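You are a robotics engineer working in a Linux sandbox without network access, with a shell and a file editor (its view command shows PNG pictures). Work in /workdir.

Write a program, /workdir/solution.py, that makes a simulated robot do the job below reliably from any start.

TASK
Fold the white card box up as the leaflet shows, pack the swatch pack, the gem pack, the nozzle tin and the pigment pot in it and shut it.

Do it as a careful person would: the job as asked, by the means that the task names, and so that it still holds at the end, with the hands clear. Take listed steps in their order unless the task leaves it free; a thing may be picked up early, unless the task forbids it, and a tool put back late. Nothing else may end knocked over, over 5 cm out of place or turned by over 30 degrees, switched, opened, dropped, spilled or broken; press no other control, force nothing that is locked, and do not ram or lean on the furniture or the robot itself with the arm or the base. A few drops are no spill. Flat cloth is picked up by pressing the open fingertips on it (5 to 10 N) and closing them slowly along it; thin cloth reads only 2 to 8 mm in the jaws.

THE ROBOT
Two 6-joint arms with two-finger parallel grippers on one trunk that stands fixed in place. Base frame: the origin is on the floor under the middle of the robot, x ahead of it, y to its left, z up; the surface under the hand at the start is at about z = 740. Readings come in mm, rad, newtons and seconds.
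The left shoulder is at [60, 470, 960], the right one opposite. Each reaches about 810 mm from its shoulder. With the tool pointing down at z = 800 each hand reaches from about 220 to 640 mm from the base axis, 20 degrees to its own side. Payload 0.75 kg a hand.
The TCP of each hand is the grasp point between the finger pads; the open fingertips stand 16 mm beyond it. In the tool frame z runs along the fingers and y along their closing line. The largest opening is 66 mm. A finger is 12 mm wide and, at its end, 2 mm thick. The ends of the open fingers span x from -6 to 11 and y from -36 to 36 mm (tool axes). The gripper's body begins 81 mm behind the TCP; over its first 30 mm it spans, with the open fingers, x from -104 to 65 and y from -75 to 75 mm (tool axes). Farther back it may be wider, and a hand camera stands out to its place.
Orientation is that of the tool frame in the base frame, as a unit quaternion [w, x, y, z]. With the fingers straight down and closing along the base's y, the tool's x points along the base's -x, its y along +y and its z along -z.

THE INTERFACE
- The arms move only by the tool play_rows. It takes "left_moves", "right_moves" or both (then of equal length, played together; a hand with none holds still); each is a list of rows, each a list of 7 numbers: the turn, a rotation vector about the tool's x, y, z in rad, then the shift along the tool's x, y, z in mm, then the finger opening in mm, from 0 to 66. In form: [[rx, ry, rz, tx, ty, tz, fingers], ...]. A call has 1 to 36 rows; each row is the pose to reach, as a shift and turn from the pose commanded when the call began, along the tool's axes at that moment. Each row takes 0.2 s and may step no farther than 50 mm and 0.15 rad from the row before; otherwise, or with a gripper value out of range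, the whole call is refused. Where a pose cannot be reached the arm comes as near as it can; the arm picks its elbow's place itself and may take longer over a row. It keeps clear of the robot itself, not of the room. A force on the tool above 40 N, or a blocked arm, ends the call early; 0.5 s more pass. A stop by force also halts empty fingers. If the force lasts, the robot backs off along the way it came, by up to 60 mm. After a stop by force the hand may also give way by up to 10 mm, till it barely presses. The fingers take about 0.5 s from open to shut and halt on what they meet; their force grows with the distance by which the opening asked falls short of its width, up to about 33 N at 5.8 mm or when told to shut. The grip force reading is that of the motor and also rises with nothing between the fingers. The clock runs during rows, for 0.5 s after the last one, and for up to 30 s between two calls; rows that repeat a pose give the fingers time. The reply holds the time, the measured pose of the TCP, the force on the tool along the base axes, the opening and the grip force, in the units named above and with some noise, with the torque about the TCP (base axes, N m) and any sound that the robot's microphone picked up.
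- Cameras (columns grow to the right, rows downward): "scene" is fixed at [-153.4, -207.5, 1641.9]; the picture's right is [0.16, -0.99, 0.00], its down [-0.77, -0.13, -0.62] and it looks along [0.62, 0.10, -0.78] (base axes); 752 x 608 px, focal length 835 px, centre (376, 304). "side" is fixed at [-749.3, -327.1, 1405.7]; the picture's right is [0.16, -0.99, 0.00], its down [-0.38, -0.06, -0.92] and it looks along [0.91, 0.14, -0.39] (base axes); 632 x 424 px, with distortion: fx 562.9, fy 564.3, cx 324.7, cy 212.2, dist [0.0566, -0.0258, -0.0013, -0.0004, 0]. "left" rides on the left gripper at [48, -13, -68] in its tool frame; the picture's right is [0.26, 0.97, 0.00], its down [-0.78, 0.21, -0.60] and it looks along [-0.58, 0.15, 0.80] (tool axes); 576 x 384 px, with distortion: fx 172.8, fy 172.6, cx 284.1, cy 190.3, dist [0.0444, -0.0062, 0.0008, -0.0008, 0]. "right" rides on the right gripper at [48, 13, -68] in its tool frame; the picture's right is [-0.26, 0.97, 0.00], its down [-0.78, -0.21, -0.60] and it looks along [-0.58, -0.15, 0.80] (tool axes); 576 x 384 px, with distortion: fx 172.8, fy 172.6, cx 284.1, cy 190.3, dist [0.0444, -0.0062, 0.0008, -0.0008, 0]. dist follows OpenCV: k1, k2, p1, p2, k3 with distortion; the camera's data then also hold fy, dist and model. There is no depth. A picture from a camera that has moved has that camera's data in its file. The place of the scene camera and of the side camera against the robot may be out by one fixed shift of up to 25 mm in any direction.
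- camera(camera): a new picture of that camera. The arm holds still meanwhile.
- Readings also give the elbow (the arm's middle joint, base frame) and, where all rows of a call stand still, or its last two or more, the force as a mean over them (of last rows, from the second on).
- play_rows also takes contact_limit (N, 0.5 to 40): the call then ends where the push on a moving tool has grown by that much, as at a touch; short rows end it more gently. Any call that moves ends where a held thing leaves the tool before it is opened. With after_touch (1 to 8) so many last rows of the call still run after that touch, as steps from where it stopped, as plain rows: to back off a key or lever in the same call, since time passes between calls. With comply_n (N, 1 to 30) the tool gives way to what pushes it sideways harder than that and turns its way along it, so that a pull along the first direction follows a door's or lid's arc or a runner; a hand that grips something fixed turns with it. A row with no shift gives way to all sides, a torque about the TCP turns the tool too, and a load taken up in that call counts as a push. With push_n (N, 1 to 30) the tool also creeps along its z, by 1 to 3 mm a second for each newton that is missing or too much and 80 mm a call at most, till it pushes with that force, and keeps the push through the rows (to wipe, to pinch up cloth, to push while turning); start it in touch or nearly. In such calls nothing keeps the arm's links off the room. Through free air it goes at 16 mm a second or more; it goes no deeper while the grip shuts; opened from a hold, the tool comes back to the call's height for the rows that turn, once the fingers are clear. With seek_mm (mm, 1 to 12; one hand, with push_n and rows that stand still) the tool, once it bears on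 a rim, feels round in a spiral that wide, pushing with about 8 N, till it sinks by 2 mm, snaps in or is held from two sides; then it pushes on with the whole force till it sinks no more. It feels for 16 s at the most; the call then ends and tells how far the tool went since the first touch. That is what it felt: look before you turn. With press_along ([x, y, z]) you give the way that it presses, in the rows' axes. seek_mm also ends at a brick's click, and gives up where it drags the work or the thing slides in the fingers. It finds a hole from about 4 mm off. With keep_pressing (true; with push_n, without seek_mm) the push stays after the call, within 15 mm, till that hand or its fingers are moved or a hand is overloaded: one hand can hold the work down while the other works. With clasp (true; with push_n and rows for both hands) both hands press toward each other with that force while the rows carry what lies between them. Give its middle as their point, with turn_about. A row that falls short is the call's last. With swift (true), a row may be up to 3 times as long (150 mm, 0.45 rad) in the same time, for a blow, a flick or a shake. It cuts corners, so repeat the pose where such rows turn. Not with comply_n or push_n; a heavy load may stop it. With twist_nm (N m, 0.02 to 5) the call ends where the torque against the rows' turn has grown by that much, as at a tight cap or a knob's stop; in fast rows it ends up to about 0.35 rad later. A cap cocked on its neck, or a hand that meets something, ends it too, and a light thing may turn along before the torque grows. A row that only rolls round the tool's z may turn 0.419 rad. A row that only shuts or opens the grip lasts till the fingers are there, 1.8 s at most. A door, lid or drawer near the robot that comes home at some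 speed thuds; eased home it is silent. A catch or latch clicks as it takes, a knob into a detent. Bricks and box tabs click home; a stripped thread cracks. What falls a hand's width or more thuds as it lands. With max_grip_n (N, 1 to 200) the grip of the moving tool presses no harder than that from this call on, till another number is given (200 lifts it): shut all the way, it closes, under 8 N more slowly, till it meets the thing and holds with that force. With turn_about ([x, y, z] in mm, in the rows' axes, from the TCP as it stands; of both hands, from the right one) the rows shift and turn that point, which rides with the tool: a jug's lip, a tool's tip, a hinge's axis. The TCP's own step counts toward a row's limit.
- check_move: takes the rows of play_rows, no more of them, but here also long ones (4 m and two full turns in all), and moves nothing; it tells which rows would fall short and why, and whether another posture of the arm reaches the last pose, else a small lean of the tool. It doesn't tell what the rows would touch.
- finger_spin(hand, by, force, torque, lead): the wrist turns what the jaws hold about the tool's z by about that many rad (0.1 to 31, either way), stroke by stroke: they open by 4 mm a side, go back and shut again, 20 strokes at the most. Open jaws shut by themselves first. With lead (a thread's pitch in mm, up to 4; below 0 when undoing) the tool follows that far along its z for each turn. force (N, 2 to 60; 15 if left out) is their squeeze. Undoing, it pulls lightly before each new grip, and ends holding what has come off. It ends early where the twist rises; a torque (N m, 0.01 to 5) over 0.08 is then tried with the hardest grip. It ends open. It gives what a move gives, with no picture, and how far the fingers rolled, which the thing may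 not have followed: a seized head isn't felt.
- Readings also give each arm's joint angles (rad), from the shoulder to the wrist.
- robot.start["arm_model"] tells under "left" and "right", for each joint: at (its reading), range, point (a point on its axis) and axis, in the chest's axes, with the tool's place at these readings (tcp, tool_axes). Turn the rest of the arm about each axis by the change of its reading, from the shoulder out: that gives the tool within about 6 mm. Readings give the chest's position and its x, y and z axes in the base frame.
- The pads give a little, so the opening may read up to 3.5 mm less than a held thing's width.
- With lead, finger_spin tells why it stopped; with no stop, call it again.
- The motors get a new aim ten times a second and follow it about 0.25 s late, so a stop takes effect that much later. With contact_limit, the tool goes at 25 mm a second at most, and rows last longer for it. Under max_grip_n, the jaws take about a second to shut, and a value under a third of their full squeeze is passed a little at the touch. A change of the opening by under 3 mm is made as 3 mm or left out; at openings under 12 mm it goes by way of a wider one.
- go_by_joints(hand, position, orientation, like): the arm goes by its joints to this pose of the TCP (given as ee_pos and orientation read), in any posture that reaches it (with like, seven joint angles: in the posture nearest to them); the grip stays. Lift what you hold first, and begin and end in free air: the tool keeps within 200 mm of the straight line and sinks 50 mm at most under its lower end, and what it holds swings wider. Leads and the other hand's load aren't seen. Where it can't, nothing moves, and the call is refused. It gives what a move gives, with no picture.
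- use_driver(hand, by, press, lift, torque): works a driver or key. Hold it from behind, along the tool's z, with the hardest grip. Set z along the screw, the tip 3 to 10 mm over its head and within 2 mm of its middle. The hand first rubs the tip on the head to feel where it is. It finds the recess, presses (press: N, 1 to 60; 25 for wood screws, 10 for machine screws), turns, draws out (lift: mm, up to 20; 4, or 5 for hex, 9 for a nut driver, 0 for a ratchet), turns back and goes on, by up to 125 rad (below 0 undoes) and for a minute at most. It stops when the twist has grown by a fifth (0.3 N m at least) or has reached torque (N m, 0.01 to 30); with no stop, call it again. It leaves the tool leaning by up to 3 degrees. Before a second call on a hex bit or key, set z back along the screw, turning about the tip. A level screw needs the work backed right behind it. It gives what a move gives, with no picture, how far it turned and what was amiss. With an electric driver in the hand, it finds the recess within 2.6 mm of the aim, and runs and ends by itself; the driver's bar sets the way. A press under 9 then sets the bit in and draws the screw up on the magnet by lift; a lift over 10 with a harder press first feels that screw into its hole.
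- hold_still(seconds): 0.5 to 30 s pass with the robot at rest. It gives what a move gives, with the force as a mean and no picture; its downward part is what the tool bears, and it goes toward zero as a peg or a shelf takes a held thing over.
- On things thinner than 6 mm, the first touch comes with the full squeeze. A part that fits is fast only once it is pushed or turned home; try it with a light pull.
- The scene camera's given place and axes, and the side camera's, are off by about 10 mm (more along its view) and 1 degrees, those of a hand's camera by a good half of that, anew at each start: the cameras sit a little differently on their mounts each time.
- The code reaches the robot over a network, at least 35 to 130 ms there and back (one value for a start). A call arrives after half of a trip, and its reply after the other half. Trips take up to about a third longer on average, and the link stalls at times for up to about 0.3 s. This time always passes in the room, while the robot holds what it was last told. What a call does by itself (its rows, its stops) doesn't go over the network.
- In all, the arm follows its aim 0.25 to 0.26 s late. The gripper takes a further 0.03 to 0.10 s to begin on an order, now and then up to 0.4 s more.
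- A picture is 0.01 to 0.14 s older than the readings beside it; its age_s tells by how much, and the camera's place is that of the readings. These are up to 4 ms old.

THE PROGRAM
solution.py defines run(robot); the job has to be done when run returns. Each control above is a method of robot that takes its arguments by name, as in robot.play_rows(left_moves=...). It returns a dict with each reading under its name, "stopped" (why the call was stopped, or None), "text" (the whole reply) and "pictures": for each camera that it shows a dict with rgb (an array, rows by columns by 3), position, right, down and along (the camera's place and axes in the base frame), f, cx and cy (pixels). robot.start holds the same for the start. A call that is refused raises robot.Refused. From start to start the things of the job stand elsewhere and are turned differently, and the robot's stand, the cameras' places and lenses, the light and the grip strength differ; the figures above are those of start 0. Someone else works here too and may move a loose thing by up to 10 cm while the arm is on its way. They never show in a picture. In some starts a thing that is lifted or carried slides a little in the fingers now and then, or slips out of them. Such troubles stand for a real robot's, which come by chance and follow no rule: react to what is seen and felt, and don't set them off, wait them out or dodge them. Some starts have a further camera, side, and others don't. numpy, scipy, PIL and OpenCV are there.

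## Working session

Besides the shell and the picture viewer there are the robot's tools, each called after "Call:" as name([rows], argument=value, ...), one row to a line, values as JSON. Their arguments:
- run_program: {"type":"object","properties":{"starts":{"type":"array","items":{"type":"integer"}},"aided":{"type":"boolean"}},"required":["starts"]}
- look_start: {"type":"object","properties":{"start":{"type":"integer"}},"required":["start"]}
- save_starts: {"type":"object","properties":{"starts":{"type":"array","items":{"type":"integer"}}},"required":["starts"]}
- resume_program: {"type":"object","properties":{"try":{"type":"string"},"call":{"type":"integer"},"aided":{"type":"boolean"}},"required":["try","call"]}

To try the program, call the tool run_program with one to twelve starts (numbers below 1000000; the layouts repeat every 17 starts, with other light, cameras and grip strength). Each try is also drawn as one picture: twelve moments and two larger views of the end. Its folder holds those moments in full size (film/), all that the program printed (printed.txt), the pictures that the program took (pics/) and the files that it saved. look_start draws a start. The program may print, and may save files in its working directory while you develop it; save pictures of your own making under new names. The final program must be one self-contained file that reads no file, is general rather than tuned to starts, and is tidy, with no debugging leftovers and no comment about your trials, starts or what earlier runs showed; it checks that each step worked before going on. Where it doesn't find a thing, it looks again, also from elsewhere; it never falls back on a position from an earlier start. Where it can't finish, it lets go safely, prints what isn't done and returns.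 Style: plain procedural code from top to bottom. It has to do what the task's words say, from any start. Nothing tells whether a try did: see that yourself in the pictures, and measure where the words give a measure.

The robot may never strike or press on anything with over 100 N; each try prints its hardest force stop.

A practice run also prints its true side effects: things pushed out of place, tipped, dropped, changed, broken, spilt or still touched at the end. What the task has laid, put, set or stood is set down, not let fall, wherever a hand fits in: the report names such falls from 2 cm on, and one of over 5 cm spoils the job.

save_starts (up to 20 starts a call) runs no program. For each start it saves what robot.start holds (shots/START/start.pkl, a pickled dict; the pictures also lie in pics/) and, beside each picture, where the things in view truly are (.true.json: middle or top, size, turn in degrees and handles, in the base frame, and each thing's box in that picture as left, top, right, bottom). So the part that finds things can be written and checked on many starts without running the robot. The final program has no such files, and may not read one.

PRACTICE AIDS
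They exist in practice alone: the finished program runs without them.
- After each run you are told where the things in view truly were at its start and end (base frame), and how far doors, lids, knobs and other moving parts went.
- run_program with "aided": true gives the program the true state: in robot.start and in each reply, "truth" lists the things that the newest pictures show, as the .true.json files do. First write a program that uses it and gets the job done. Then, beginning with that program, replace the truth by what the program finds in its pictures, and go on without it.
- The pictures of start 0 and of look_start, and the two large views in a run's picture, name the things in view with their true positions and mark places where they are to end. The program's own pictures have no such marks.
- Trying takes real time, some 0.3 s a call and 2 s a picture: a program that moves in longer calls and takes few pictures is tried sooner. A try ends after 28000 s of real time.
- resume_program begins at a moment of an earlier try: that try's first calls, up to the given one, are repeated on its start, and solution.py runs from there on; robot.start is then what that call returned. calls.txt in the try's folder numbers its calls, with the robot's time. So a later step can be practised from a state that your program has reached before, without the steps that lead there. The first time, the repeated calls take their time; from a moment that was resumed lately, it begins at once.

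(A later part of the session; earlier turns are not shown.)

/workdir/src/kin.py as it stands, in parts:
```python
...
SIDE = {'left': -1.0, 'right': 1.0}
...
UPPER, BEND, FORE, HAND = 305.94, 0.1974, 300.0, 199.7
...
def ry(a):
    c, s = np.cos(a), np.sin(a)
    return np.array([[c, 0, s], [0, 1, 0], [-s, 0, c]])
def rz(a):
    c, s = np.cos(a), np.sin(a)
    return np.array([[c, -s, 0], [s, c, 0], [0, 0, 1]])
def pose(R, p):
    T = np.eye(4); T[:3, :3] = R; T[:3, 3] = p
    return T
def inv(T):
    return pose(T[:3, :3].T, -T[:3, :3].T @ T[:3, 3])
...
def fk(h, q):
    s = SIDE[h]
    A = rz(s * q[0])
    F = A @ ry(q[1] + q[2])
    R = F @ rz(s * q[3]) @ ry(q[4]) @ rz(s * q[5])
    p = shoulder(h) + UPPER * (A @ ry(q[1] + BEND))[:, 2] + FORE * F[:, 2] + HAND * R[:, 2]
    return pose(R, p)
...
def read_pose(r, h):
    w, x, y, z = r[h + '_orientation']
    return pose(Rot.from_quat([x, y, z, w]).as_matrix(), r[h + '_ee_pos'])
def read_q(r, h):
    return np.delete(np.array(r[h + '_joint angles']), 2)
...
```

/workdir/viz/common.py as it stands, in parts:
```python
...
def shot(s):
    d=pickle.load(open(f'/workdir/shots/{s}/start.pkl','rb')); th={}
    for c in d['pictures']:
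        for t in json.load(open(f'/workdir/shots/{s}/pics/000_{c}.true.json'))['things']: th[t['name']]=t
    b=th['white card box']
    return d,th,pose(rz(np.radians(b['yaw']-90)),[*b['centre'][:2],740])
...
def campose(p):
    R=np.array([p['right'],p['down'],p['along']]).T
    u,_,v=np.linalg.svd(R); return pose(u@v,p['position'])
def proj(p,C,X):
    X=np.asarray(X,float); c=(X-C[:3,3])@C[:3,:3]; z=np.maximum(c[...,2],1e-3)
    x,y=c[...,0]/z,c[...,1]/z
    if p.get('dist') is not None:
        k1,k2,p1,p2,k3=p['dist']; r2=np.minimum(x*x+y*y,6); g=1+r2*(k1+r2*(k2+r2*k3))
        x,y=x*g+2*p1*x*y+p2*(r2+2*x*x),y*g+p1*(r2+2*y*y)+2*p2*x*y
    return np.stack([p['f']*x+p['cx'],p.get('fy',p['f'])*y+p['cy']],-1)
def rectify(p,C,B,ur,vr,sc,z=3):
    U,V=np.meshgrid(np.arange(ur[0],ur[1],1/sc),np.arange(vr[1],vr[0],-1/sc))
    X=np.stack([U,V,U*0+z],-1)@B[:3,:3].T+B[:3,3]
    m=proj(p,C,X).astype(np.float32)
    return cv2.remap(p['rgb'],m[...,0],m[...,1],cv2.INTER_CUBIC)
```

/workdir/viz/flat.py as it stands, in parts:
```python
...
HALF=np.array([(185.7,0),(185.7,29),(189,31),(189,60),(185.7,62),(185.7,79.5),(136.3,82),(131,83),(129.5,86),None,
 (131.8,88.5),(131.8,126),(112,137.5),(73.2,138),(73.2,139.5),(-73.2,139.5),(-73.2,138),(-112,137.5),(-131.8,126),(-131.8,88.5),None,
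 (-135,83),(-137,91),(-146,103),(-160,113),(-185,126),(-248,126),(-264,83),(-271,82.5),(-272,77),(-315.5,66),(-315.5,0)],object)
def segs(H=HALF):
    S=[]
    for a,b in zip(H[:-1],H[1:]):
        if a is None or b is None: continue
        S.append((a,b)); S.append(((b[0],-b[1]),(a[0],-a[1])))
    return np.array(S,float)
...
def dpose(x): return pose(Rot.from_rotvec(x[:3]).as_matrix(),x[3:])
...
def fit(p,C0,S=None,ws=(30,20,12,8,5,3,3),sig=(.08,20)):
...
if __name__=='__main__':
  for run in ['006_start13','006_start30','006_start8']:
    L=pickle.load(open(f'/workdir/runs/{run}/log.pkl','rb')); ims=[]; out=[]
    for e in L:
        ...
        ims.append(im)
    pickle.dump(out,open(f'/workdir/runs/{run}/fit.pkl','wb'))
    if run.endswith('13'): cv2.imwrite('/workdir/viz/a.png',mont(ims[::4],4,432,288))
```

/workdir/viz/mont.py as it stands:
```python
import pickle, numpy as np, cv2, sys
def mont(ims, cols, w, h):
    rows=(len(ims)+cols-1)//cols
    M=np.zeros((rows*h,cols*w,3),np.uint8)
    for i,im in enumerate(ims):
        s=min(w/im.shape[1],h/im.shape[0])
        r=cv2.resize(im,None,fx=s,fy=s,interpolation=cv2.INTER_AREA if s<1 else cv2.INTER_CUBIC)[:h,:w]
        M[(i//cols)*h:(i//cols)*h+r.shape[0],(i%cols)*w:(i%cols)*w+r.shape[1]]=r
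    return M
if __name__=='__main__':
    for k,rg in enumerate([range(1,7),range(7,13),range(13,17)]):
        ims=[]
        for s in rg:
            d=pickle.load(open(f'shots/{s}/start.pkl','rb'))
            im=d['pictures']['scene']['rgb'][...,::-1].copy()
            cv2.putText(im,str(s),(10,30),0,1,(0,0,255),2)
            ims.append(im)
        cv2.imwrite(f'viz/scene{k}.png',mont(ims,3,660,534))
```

View /workdir/viz/a.png

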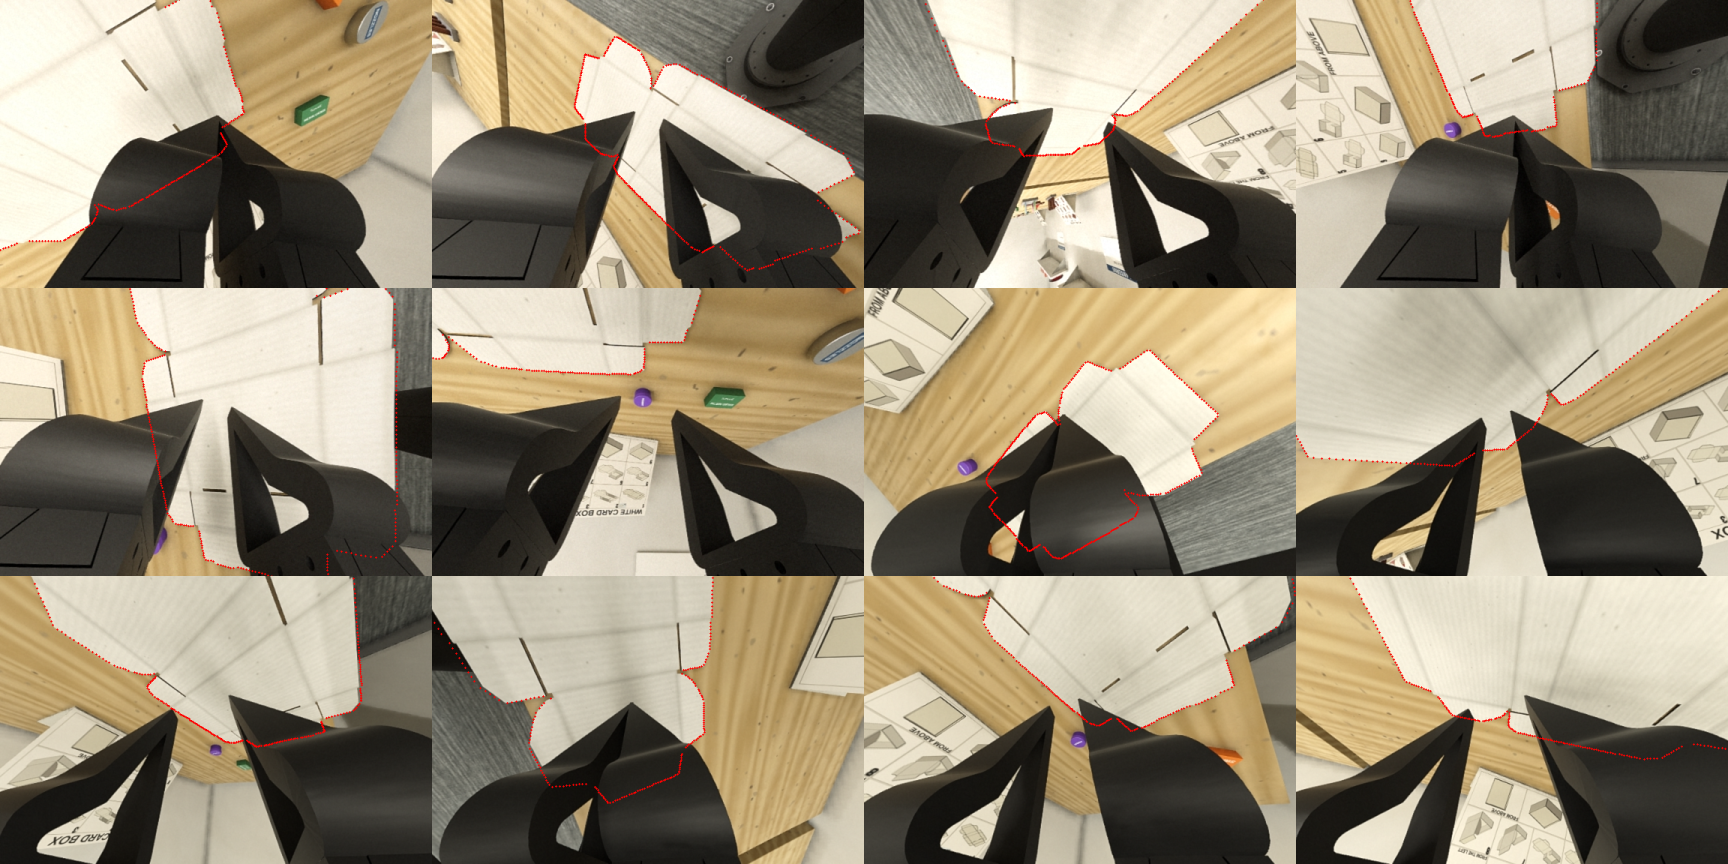

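```bash
cd /workdir; cat > viz/bundle.py <<'E'
from flat import *
import flat
from scipy.optimize import least_squares
data=[]
for run in ['006_start13','006_start30','006_start8']:
    L=pickle.load(open(f'/workdir/runs/{run}/log.pkl','rb')); O=pickle.load(open(f'/workdir/runs/{run}/fit.pkl','rb'))
    data+=[[e['pic'],C] for e,(C,i) in zip(L,O) if i['inl']>90]
idx=[k for k,v in enumerate(HALF) if v is not None]
V0=np.array([HALF[k] for k in idx],float); V=V0.copy()
def mk(V):
    H=HALF.copy()
    for k,v in zip(idx,V): H[k]=tuple(v)
    return H
for it in range(4):
    S=segs(mk(V)); A=np.zeros((V.size,V.size)); b=np.zeros(V.size); rs=[]
    for d in data:
        p=d[0]; C,i=fit(p,d[1],S,ws=(3,2)); d[1]=C; g=i['g']
        P,N,I,y,n=[i[k][g] for k in 'PNIyn']
        fr=np.linalg.norm(P[:,:2]-S[I,0],axis=1)/np.linalg.norm(S[I,1]-S[I,0],axis=1)
        def f(x,V):
            S=segs(mk(V)); Q=np.c_[S[I,0]*(1-fr[:,None])+S[I,1]*fr[:,None],P[:,2]]
            return ((proj(p,C@dpose(x),Q)-y)*n).sum(1)
        r=f(np.zeros(6),V); Jc=np.stack([(f(np.eye(6)[j]*1e-4,V)-r)/1e-4 for j in range(6)],1)
        Jv=np.stack([(f(np.zeros(6),V+np.eye(V.size)[j].reshape(-1,2)*1e-3)-r)/1e-3 for j in range(V.size)],1)
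        w=np.sqrt(1/(1+(r/.4)**2)); Jc*=w[:,None]; Jv*=w[:,None]; rs+=list(r); r=r*w
        Pm=np.eye(len(r))-Jc@np.linalg.pinv(Jc); A+=Jv.T@Pm@Jv; b+=Jv.T@Pm@r
    W=np.full(V.shape,0.3)
    for k,v in enumerate(V0):
        if abs(v[0])==131.8: W[k,0]=300
        if v[1]==139.5: W[k,1]=300
        if v[1]==0: W[k,1]=1e5
    W=np.diag(W.ravel()); V-=np.linalg.solve(A+W,b+W@(V-V0).ravel()).reshape(-1,2)
    print(np.median(np.abs(rs)))
print([tuple(np.round(v,1).tolist()) for v in V])
pickle.dump(mk(V),open('/workdir/viz/half.pkl','wb'))
S=segs(mk(V))
for run in ['006_start13','006_start30','006_start8']:
    L=pickle.load(open(f'/workdir/runs/{run}/log.pkl','rb')); O=pickle.load(open(f'/workdir/runs/{run}/fit.pkl','rb'))
    pickle.dump([fit(e['pic'],C,S,ws=(3,2)) for e,(C,i) in zip(L,O)],open(f'/workdir/runs/{run}/fit2.pkl','wb'))
acc=0;cnt=0
for p,C in data:
    im=rectify(p,C,np.eye(4),(-325,200),(-150,150),3.4).astype(float)
    U,Vv=np.meshgrid(np.arange(-325,200,1/3.4),np.arange(150,-150,-1/3.4)); X=np.stack([U,Vv,U*0+3],-1)
    dist=np.linalg.norm(X-C[:3,3],axis=2); z=(X-C[:3,3])@C[:3,2]; m=proj(p,C,X)
    ok=cv2.erode((cv2.morphologyEx((im.max(2)>100).astype(np.uint8),cv2.MORPH_CLOSE,np.ones((21,21)))),np.ones((9,9)))*(z>0.4*dist)
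    w=ok*(100/dist)**6; acc=acc+im*w[...,None]; cnt=cnt+w
im=(acc/(cnt[...,None]+1e-12))[...,::-1].clip(0,255).astype(np.uint8).copy()
for u in range(-320,200,10): x=int(round((u+325)*3.4)); cv2.line(im,(x,505),(x,515),(0,0,255)); u%50==0 and cv2.putText(im,str(u),(x,530),0,.5,(0,0,255))
for v in range(-140,150,10): y=int(round((150-v)*3.4)); cv2.line(im,(1300,y),(1310,y),(0,0,255)); v%50==0 and cv2.putText(im,str(v),(1260,y),0,.5,(0,0,255))
cv2.imwrite('/workdir/viz/a.png',im[:600]); cv2.imwrite('/workdir/viz/blank_tex.png',im)
E
time python3 viz/bundle.py
cat > viz/cal.py <<'E'
from flat import *
from scipy.optimize import least_squares
def grav(h,q):
    s=SIDE[h]; A=rz(s*q[0]); F=A@ry(q[1]+q[2]); G=F@rz(s*q[3]); Hh=G@ry(q[4]); R=Hh@rz(s*q[5])
    el=UPPER*(A@ry(q[1]+BEND))[:,2]; wr=el+FORE*F[:,2]
    ms=[(0.8,el*0.7),(0.75,el+0.6*FORE*F[:,2]),(0.8,wr+R@[-8,0,85])]
    ax=[(A[:,1],0*el,0),(A[:,1],el,1),(s*F[:,2],wr,2),(G[:,1],wr,2),(s*R[:,2],wr,2)]
    return np.array([0]+[sum(m*np.cross(c-o,[0,0,-9.81e-3])@a for m,c in ms[k:]) for a,o,k in ax])
def load(run,h):
    L=pickle.load(open(f'/workdir/runs/{run}/log.pkl','rb')); O=pickle.load(open(f'/workdir/runs/{run}/fit2.pkl','rb')); D=[]; prev=np.array([-0.3,-0.2,1.7,0,1.5,0])
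    for e,(C,i) in zip(L,O):
        if e['h']!=h: continue
        q=read_q(e['r'],h); Cr=campose(e['pic']); M=inv(read_pose(e['r'],h))@Cr
        D.append(dict(q=q,dq=np.sign(q-prev),M=M,C=C,H=i['H'],inl=i['inl'],B=e['B'],moved=h=='right' or e['tag']>18,T=read_pose(e['r'],h),g=grav(h,q))); prev=q
    return [d for d in D if d['inl']>60]
def lg(D): return np.r_[Rot.from_matrix(D[:3,:3]).as_rotvec(),D[:3,3]]
if __name__=='__main__':
 np.set_printoptions(precision=1)
 for run in ['006_start13','006_start30','006_start8']:
  for h in SIDE:
    D=load(run,h)
    for name,use in [('off','o'),('off+g','og'),('off+g+sgn','ogs'),('off+g+dq','ogd'),('off+g+t','ogt'),('all','ogsdtk')]:
        def res(x,out=False):
            R=[];E=[]
            for d in D:
                dq=x[0:6]+('g' in use)*x[6:12]*d['g']+('s' in use)*x[12:18]*np.tanh(d['g']/.05)+('d' in use)*x[18:24]*d['dq']+('k' in use)*x[36:42]*(d['q']-[0.5,.5,1.2,0,1,0])
                T=fk(h,d['q']+dq/1000)@inv(fk(h,d['q']))@d['T']
                b=x[30:33] if d['moved'] else x[33:36]
                B=d['B']@pose(rz(b[2]/1000),[b[0],b[1],('t' in use)*x[42]])
                C=inv(B)@T@d['M']@dpose(x[24:30]*[.001,.001,.001,1,1,1])
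                e=lg(inv(d['C'])@C); cov=np.linalg.inv(d['H'])*0.3+np.diag([.002**2]*3+[.4**2]*3)
                R+=list(np.linalg.solve(np.linalg.cholesky(cov),e)); E.append(np.r_[np.degrees(e[:3])*10,(C@inv(d['M']))[:3,3]-(d['C']@inv(d['M']))[:3,3]])
            if out: return np.sqrt(np.mean(np.square(E),0)),np.sqrt(np.mean(np.square(R)))
            return np.r_[R,x[:24]/50,x[24:27]/15,x[27:30]/5,x[30:33]/100,x[33:36]/[.5,.5,8],x[36:42]/30,x[42]/5]
        x=least_squares(res,np.zeros(43),loss='soft_l1',max_nfev=12).x
        print(run[9:],h[0],name.ljust(10),*res(x,True))
        if name in('off+g','all'): print('      o',x[:6],'g',x[6:12],'m',x[24:30], *(['s',x[12:18],'d',x[18:24],'k',x[36:43]] if name=='all' else []))
E
time python3 viz/cal.py
```

```text
0.1577093672825946
0.09408610617961434
0.08417848057495399
0.08313258910804902
[(186.2, 0.0), (186.2, 29.0), (189.2, 31.0), (189.2, 60.0), (186.4, 62.0), (185.9, 80.7), (136.4, 83.4), (131.0, 83.0), (129.5, 86.0), (131.9, 88.5), (131.9, 127.4), (112.0, 137.4), (73.2, 137.2), (73.2, 139.3), (-73.2, 139.3), (-73.2, 137.3), (-111.9, 137.6), (-131.9, 127.6), (-131.9, 88.5), (-134.9, 83.0), (-136.8, 91.3), (-144.5, 102.4), (-160.3, 114.5), (-184.0, 127.0), (-247.2, 127.1), (-264.6, 83.2), (-271.0, 82.5), (-272.0, 77.2), (-316.2, 65.6), (-316.1, 0.0)]
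13 l off        [1.5 1.8 1.1 1.6 0.7 0.8] 1.2949924238406976
13 l off+g      [1.5 1.9 1.1 1.6 0.7 0.8] 1.2428482357953758
      o [-10.    8.2 -19.   28.5   5.5 -11.9] g [ 0.  -0.5  3.9  0.9 -1.1 -0.7] m [-11.7  -8.2   3.3  -0.7   1.    0.5]
13 l off+g+sgn  [1.5 1.9 1.1 1.5 0.7 0.8] 1.2186873603174166
13 l off+g+dq   [1.7 1.8 1.1 1.5 0.7 0.8] 1.2022609485744102
13 l off+g+t    [1.5 1.9 1.1 1.5 0.7 0.8] 1.2289529715155405
13 l all        [1.6 2.2 1.1 1.1 0.8 0.7] 1.0687838149571944
      o [-7.3  3.2 -2.5 27.3  5.  -9.8] g [ 0.  -0.6  1.   0.8  0.9  0. ] m [-11.6  -9.5   3.9  -0.5   2.2  -0.8] s [-0.   3.2 -2.5 -0.  -0.2  0.6] d [-0.1 -0.1 -0.1 -0.6 -0.6  1. ] k [-5.4 -7.8 -9.4  2.5 -1.9 -0.8  2.8]
13 r off        [2.2 2.5 1.2 1.3 1.3 0.5] 1.1247610329651916
13 r off+g      [2.2 2.1 1.2 1.4 1.1 0.5] 1.1044270501524742
      o [-16.9   1.8  -0.5  24.5 -39.1  -5.6] g [ 0.  -0.4  0.4  2.7 -3.1  0. ] m [ 9.9  4.3 -4.1  6.7 -4.7  1.8]
13 r off+g+sgn  [2.9 3.  1.6 1.6 1.8 0.6] 1.6961956449098976
13 r off+g+dq   [2.1 2.6 1.5 1.6 1.7 0.7] 1.4649873811689267
13 r off+g+t    [2.4 3.1 1.8 1.3 1.8 0.7] 1.6232416269418124
13 r all        [2.7 2.  1.1 0.9 0.8 0.5] 0.9688134053033407
      o [-17.9  10.  -10.   27.6 -41.8 -13.7] g [ 0.  -2.1  5.2 -2.4 -6.7 -1.1] m [ 9.   4.5 -5.3  6.5 -5.   2.2] s [ -0.   10.  -10.   -0.6   0.6  -3.7] d [-0.4  0.  -0.1 -0.6  0.3  0.2] k [-6.7  0.5 -4.2 -1.9 -7.5  0.2 -2. ]
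30 l off        [1.8 1.8 1.1 1.4 0.8 0.8] 1.2070094715330493
30 l off+g      [1.8 1.8 1.1 1.3 0.8 0.7] 1.1313345081742536
      o [ -8.8  14.2 -22.9  29.4   5.7  -9.8] g [  0.   -0.8   4.3  -1.5  -3.8 -17.9] m [ -2.6  -9.7  -6.    3.6   0.9 -12.2]
30 l off+g+sgn  [1.8 1.9 1.2 1.3 0.8 0.7] 1.1548747663535508
30 l off+g+dq   [3.3 4.4 2.8 1.4 1.3 1. ] 1.888800478566788
30 l off+g+t    [1.7 1.7 1.2 1.3 0.8 0.8] 1.1404520375177851
30 l all        [3.5 5.1 2.6 1.4 1.2 1.3] 2.039282242696176
      o [-3.1  1.2 -1.3 21.7  0.9 -2.2] g [-0.   0.5 -0.7  0.3  0.8  0. ] m [ -1.7 -10.6  -5.3   3.8  -0.  -10.4] s [ 0.   1.2 -1.3  0.   1.3  0.9] d [-0.1 -0.6 -1.3 -2.1 -1.4 -0.1] k [-1.8 -2.9 -1.8  0.9 -0.8 -1.6 -1.3]
30 r off        [2.2 1.8 1.1 1.1 0.8 0.7] 1.0014941985080954
30 r off+g      [3.  3.3 2.1 1.7 1.9 0.9] 2.0187215643439993
      o [-13.1   3.2  -0.   18.9 -29.5   0.4] g [-0.   0.7 -4.4  2.9 -2.5  0. ] m [-4.6  2.2  2.   2.5 -2.1  7.2]
30 r off+g+sgn  [2.3 1.7 0.9 1.1 0.7 0.5] 0.8941508938608754
30 r off+g+dq   [5.1 4.8 3.5 2.1 2.4 1.3] 3.006805784210701
30 r off+g+t    [2.6 2.6 1.7 1.8 1.6 0.9] 2.1960711193062457
30 r all        [4.7 3.8 2.6 1.3 1.3 0.9] 2.181545828272801
      o [-13.4  -0.9  -0.3  15.9 -18.3   0.8] g [ 0.   0.3 -4.2  0.3 -1.6  0. ] m [-2.4  1.2  1.7  2.8  0.9  2.7] s [-0.  -0.9 -0.3  2.  -8.4  0.3] d [ 0.6  0.3  0.1  2.  -1.6  0.3] k [-3.3  1.   2.8 -0.2  0.6 -0.   8.3]
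8 l off        [1.5 3.8 2.4 4.  5.  0.7] 4.495401706866242
8 l off+g      [2.8 4.1 3.9 3.9 4.8 0.9] 4.566429044346197
      o [ -0.6   1.8  -3.1  27.9  10.7 -28.6] g [-0.   0.4 -2.2 -1.   3.4  0. ] m [  5.8 -21.6  19.    2.2   1.9   9.3]
8 l off+g+sgn  [1.8 4.1 2.7 4.  4.6 1. ] 4.287149142068165
8 l off+g+dq   [1.7 3.7 2.7 3.9 4.8 1. ] 4.374961973508145
8 l off+g+t    [3.4 4.6 4.8 4.  4.8 0.9] 4.76807436626616
8 l all        [2.4 5.4 4.3 3.6 4.9 2.1] 4.994017301762927
      o [ -0.3   2.4  -2.1  28.2  11.8 -28.5] g [ 0.  -0.3 -1.9 -1.1  2.2  0. ] m [  5.5 -23.3  17.8   1.4   1.6   9.7] s [ 0.   2.4 -2.1 -3.4  4.9  0.7] d [-0.6  2.6 -1.  -2.6 -1.2 -0.2] k [-1.4 -4.9 -4.1  4.   0.8  2.4  0.6]
8 r off        [2.  2.7 1.6 2.4 2.6 1. ] 2.7590992950369815
8 r off+g      [23.5 18.3  9.5  4.2  6.5  3.8] 9.886831922859933
      o [-13.9  -1.4   0.7   2.5   5.6  -0. ] g [-0.  -1.1  4.2 -0.5  1.  -0.1] m [  1.8   1.    0.7   0.7  -1.8 -12.3]
8 r off+g+sgn  [19.5 15.7  7.8  3.9  4.6  3.1] 8.370994548010165
8 r off+g+dq   [23.8 19.9  9.   3.7  6.4  3.8] 9.910943704120655
8 r off+g+t    [18.5 14.7  7.3  3.5  4.6  3. ] 8.087788388911648
8 r all        [5.5 3.6 3.5 1.5 1.7 0.9] 2.83845460151018
      o [-23.5  -0.2  -0.4  48.1  31.  -22.1] g [ 0.  -0.3  2.8 -0.6  3.2 -0.3] m [  6.1  13.1 -17.2  -2.4  -1.7 -12.4] s [-0.  -0.2 -0.4  1.8 12.8 -6.3] d [-2.  -1.2 -0.9 -2.3 -3.2  1.7] k [-8.7 -0.7 -3.   4.4 -4.1  2.2 -3.9]
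real	0m58.532s
user	1m12.388s
sys	0m3.008s

real	1m16.729s
user	1m53.687s
sys	0m0.118s
```

View /workdir/viz/a.png

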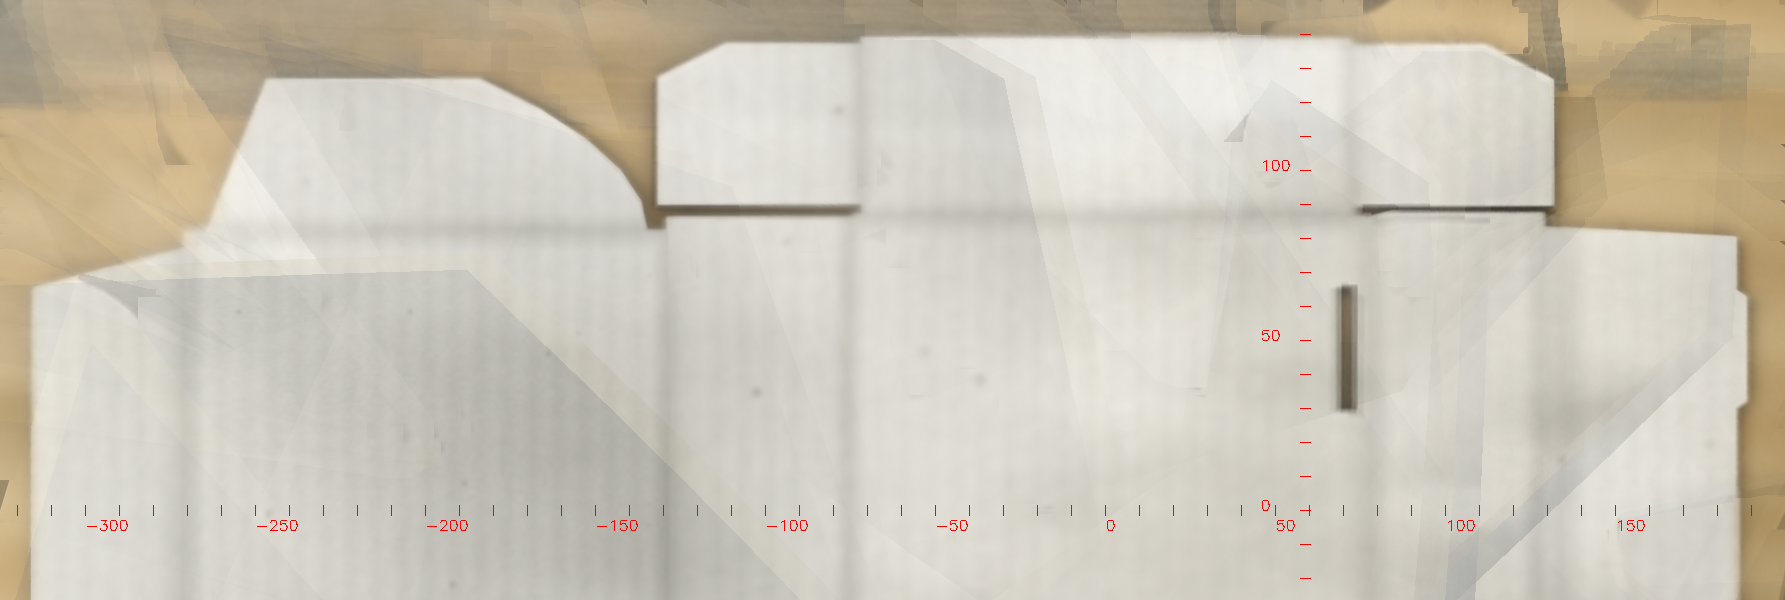

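```bash
cd /workdir
cat > viz/t.py <<'E'
from flat import *
L=pickle.load(open('/workdir/runs/006_start13/log.pkl','rb'))
ims=[]
for k in (25,24):
    e=L[k]; p=e['pic']; im=(255*(p['rgb'][...,::-1]/255.)**0.45).astype(np.uint8)
    print(e['r']['right_grip_width'])
    im=cv2.resize(im[120:384,100:500],None,fx=2.4,fy=2.4,interpolation=cv2.INTER_CUBIC)
    M=inv(read_pose(e['r'],'right'))@campose(p); g=e['r']['right_grip_width']/2
    for s in (1,-1):
        for X in ([6,s*g,16],[-6,s*g,16],[0,s*g,0],[0,s*g,-30]):
            q=(proj(p,M,X)-[100,120])*2.4; cv2.circle(im,tuple(q.astype(int)),3,(0,0,255),-1)
    ims.append(im)
cv2.imwrite('/workdir/viz/a.png',np.hstack(ims))
for h in SIDE:
    A=np.array([np.r_[Rot.from_matrix(M[:3,:3]).as_rotvec(),M[:3,3]] for M in [inv(read_pose(e['r'],h))@campose(e['pic']) for e in L if e['h']==h]])
    print(h,A.mean(0).round(4).tolist(),A.std(0).round(4).tolist())
E
python3 viz/t.py
```

```text
65.9
0.0
left [-0.5445, -0.4184, 1.2635, 47.589, -12.8331, -67.6578] [0.0013, 0.0012, 0.0007, 0.4044, 0.3592, 0.2112]
right [-0.4484, -0.5823, 1.7581, 47.5567, 12.454, -67.8488] [0.001, 0.001, 0.0011, 0.4982, 0.6141, 0.1937]
```

View /workdir/viz/a.png

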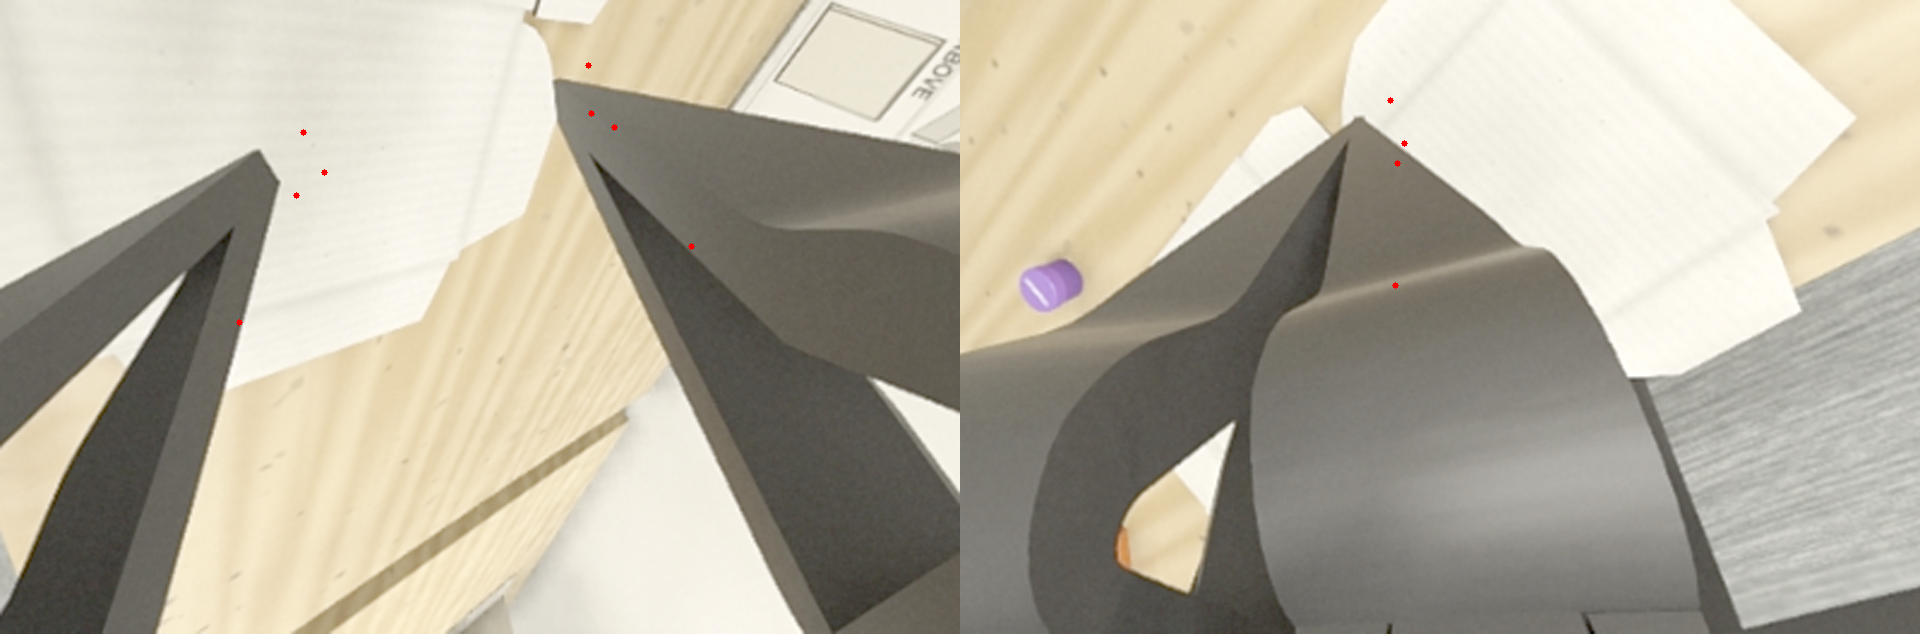

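```bash
cd /workdir; cat > viz/fing.py <<'E'
from flat import *
from scipy.optimize import least_squares
MOUNT={'left':dpose(np.array([-0.5445,-0.4184,1.2635,47.6,-12.7,-67.75])),'right':dpose(np.array([-0.4484,-0.5823,1.7581,47.6,12.7,-67.75]))}
def unproj(p,px):
    K=np.array([[p['f'],0,p['cx']],[0,p['fy'],p['cy']],[0,0,1]])
    u=cv2.undistortPoints(np.array(px,float).reshape(-1,1,2),K,np.array(p['dist'])).reshape(-1,2)
    return np.c_[u,np.ones(len(u))]
def tri(M,p,pa,pb,g):
    A=np.zeros((3,3));b=np.zeros(3)
    for px,s in ((pa,-1),(pb,1)):
        d=M[:3,:3]@unproj(p,np.array(px)/2.4+[100,120])[0]; d/=np.linalg.norm(d); o=M[:3,3]-[0,s*g,0]
        d=d*[1,s,1]; o=o*[1,s,1]; Q=np.eye(3)-np.outer(d,d); A+=Q; b+=Q@o
    return np.linalg.solve(A,b)
def fpts(V,g):
    P=[];T=[];ids=[]
    for s in (1,-1):
        for k,(a,b,fr) in enumerate([(V[2],V[0],np.linspace(0,.95,14)),(V[0],V[1],np.linspace(.3,.7,3)),(V[1],V[3],np.linspace(.05,1,16))]):
            if k==1 and g<10: continue
            if k==2 and g<25: continue
            for f in fr: P.append((a+(b-a)*f+[0,g/2,0])*[1,s,1]); T.append((b-a)/np.linalg.norm(b-a)*[s,1,s]); ids.append(k)
    return np.array(P),np.array(T),np.array(ids)
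def fmeasure(p,M,V,g,w):
    P,T,ids=fpts(V,g); x=proj(p,M,P); t=proj(p,M,P+T*.3)-x; n=np.stack([-t[:,1],t[:,0]],1); n/=np.linalg.norm(n,axis=1,keepdims=True)
    a=cv2.GaussianBlur(p['rgb'].astype(np.float32).max(2),(0,0),.6)
    s=np.arange(-w-4,w+4.01,.5); X=x[:,None]+s[None,:,None]*n[:,None]
    v=map_coordinates(a,[X[...,1]-.5,X[...,0]-.5],order=1,cval=np.nan)
    ga=np.nan_to_num(v[:,10:-6]-v[:,6:-10]); ok=(v[:,:-16]<85)&(v[:,16:]>1.8*v[:,:-16]+15)
    sc=np.where(ok,ga,0)*np.exp(-.5*(s[8:-8]/w)**2); k=np.clip(sc.argmax(1),1,sc.shape[1]-2); i=np.arange(len(k))
    a0,a1,a2=ga[i,k-1],ga[i,k],ga[i,k+1]; off=s[8:-8][k]+0.5*np.clip(0.5*(a0-a2)/(a0-2*a1+a2-1e-6),-1,1)
    return x+off[:,None]*n,n,sc[i,k]>8
def ffit(pics,h,V,x,ws=(25,15,8,4,2),x0=np.zeros(6),sig=np.array([.012]*3+[4,4,8])):
    for w in ws:
        ms=[fmeasure(p,MOUNT[h]@dpose(x),V,g,w) for p,g in pics]
        f=lambda x,V=V:np.concatenate([((proj(p,MOUNT[h]@dpose(x),fpts(V,g)[0])-y)*n).sum(1)[ok] for (p,g),(y,n,ok) in zip(pics,ms)])
        for it in range(3):
            r=f(x); J=np.stack([(f(x+np.eye(6)[j]*1e-4)-r)/1e-4 for j in range(6)],1); s=max(w/5,.4); wt=1/(1+(r/s)**2)/s**2/4
            H=J.T@(J*wt[:,None])+np.diag(sig**-2.); x=x-np.linalg.solve(H,J.T@(wt*r)+(x-x0)/sig**2)
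    return x,f,r,J,wt,H
if __name__=='__main__':
    L=pickle.load(open('/workdir/runs/006_start13/log.pkl','rb')); p=L[25]['pic']
    M=MOUNT['right']@dpose(np.array([.009,.0045,-.005,6.6,-4.8,2]))
    A=tri(M,p,(258,150),(555,79),33); B=tri(M,p,(279,183),(558,122),33); print(A,B)
    def onplane(px,ax,val):
        d=M[:3,:3]@unproj(p,np.array(px)/2.4+[100,120])[0]; return M[:3,3]+d*(val-M[ax,3])/d[ax]
    D=(onplane((175,570),1,-33)+[0,33,0])*[1,-1,1]; D2=onplane((760,517),1,33)-[0,33,0]; print(D,D2)
    best=min(((np.linalg.norm(np.cross((onplane((50,261),0,xx)+[0,33,0])*[1,-1,1]-A,(lambda v:v/np.linalg.norm(v))(onplane((860,132),0,xx)-[0,33,0]-A))),xx) for xx in np.arange(0,30,.5)))
    C=(onplane((50,261),0,best[1])+[0,33,0])*[1,-1,1]; print(best,C)
    C=A+(C-A)*35/(A[2]-C[2]); D=B+(D-B)*50/(B[2]-D[2])
    V=np.array([A,B,C,D]); G=[]
    he={('13','left'):[-11.7,-8.2,3.3,-.7,1,.5],('13','right'):[9.5,4.4,-4.5,6.6,-4.8,2],('30','left'):[-2.6,-9.7,-6,3.6,.9,-12.2]}
    for run in ['13','30','8']:
        L=pickle.load(open(f'/workdir/runs/006_start{run}/log.pkl','rb'))
        for h in SIDE:
            x0=np.array(he.get((run,h),[0]*6))*[.001,.001,.001,1,1,1]
            G.append([[(e['pic'],e['r'][h+'_grip_width']) for e in L if e['h']==h and (e['tag']%4==0 or e['tag']<4)],h,x0.copy(),x0,np.array([.003]*3+[1,1,1]) if (run,h) in he else np.array([.012]*3+[4,4,8]),run])
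    for s in range(1,35):
        if s==23: continue
        d,_,_=shot(s)
        for h in SIDE: G.append([[(d['pictures'][h],66)],h,np.zeros(6),np.zeros(6),np.array([.012]*3+[4,4,8]),s])
    V0=V.copy()
    for it in range(6):
        A=np.zeros((12,12)); b=np.zeros(12); rs=[]
        for g in G:
            x,f,r,J,wt,H=ffit(g[0],g[1],V,g[2],(30,20,12,6,3) if it<3 else (4,2),g[3],g[4]); g[2]=x; r=f(x); rs.append(np.median(np.abs(r)))
            if rs[-1]>1: g[2]=g[3].copy(); continue
            Jv=np.stack([(f(x,V+np.eye(12)[j].reshape(4,3)*1e-3)-r)/1e-3 for j in range(12)],1)
            K=Jv.T@(J*wt[:,None]); A+=Jv.T@(Jv*wt[:,None])-K@np.linalg.solve(H,K.T); b+=Jv.T@(wt*r)-K@np.linalg.solve(H,J.T@(wt*r)+(x-g[3])/g[4]**2)
        W=np.full((4,3),.02); W[2:,2]=1e3; W=np.diag(W.ravel()); V=V-np.linalg.solve(A+W,b+W@(V-V0).ravel()).reshape(4,3)
        print(np.median(rs),np.max(rs),V.round(2).tolist())
    X=np.array([g[2] for g in G])*[1000,1000,1000,1,1,1]
    for g,x in zip(G[:6],X): print(g[5],g[1],x)
    print(X[6::2].mean(0),X[7::2].mean(0),X[6:].std(0),np.abs(X).max(0))
    pickle.dump((V,[(g[5],g[1],g[2]) for g in G]),open('/workdir/viz/fing.pkl','wb'))
E
time python3 viz/fing.py
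```

```text
[ 8.49  0.31 15.58] [-1.19 -0.06 15.05]
[-16.56  -0.   -48.27] [  3.24   0.   -52.38]
(np.float64(0.7556717128227222), np.float64(13.0)) [ 13.    21.48 -16.06]
0.4034758544919754 0.9376596721048233 [[8.62, 0.17, 15.56], [-1.37, -0.05, 15.08], [15.88, 14.88, -19.42], [-16.41, 2.7, -34.95]]
0.19010110568647176 0.34009282480123376 [[8.64, 0.16, 16.0], [-1.15, -0.26, 14.96], [15.96, 15.27, -19.42], [-17.88, 3.93, -34.95]]
0.08637329998805687 0.21395247048764113 [[8.62, 0.2, 16.23], [-1.23, -0.2, 15.25], [15.96, 15.48, -19.42], [-18.4, 4.29, -34.95]]
0.07071195655877718 0.1924548882752578 [[8.57, 0.24, 16.35], [-1.31, -0.14, 15.4], [15.96, 15.53, -19.42], [-18.69, 4.46, -34.95]]
0.0695170286016588 0.18348223868816116 [[8.55, 0.26, 16.41], [-1.35, -0.11, 15.48], [15.95, 15.56, -19.42], [-18.82, 4.53, -34.95]]
0.07207475844645629 0.1818520905081287 [[8.54, 0.27, 16.44], [-1.37, -0.1, 15.52], [15.94, 15.58, -19.42], [-18.88, 4.57, -34.95]]
13 left [-11.03  -7.57  -0.67  -0.35   1.27   0.22]
13 right [10.9   3.78  2.08  6.7  -4.54  2.04]
30 left [ -1.31  -9.02 -10.54   3.69   0.85 -11.75]
30 right [-3.4   0.66  3.59  2.2  -2.36  7.89]
8 left [ 6.8   1.37 -7.35 -0.07  1.98  9.09]
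8 right [  4.27  -4.69  -1.57  -0.61  -1.11 -13.39]
[-0.69  1.28 -2.38 -0.12 -0.58 -2.15] [-0.57 -4.4   1.55  0.88  0.11  1.41] [5.09 6.41 6.26 3.27 3.15 6.6 ] [11.2  18.81 14.08  7.22  9.88 15.72]
real	1m5.492s
user	1m5.362s
sys	0m0.231s
```

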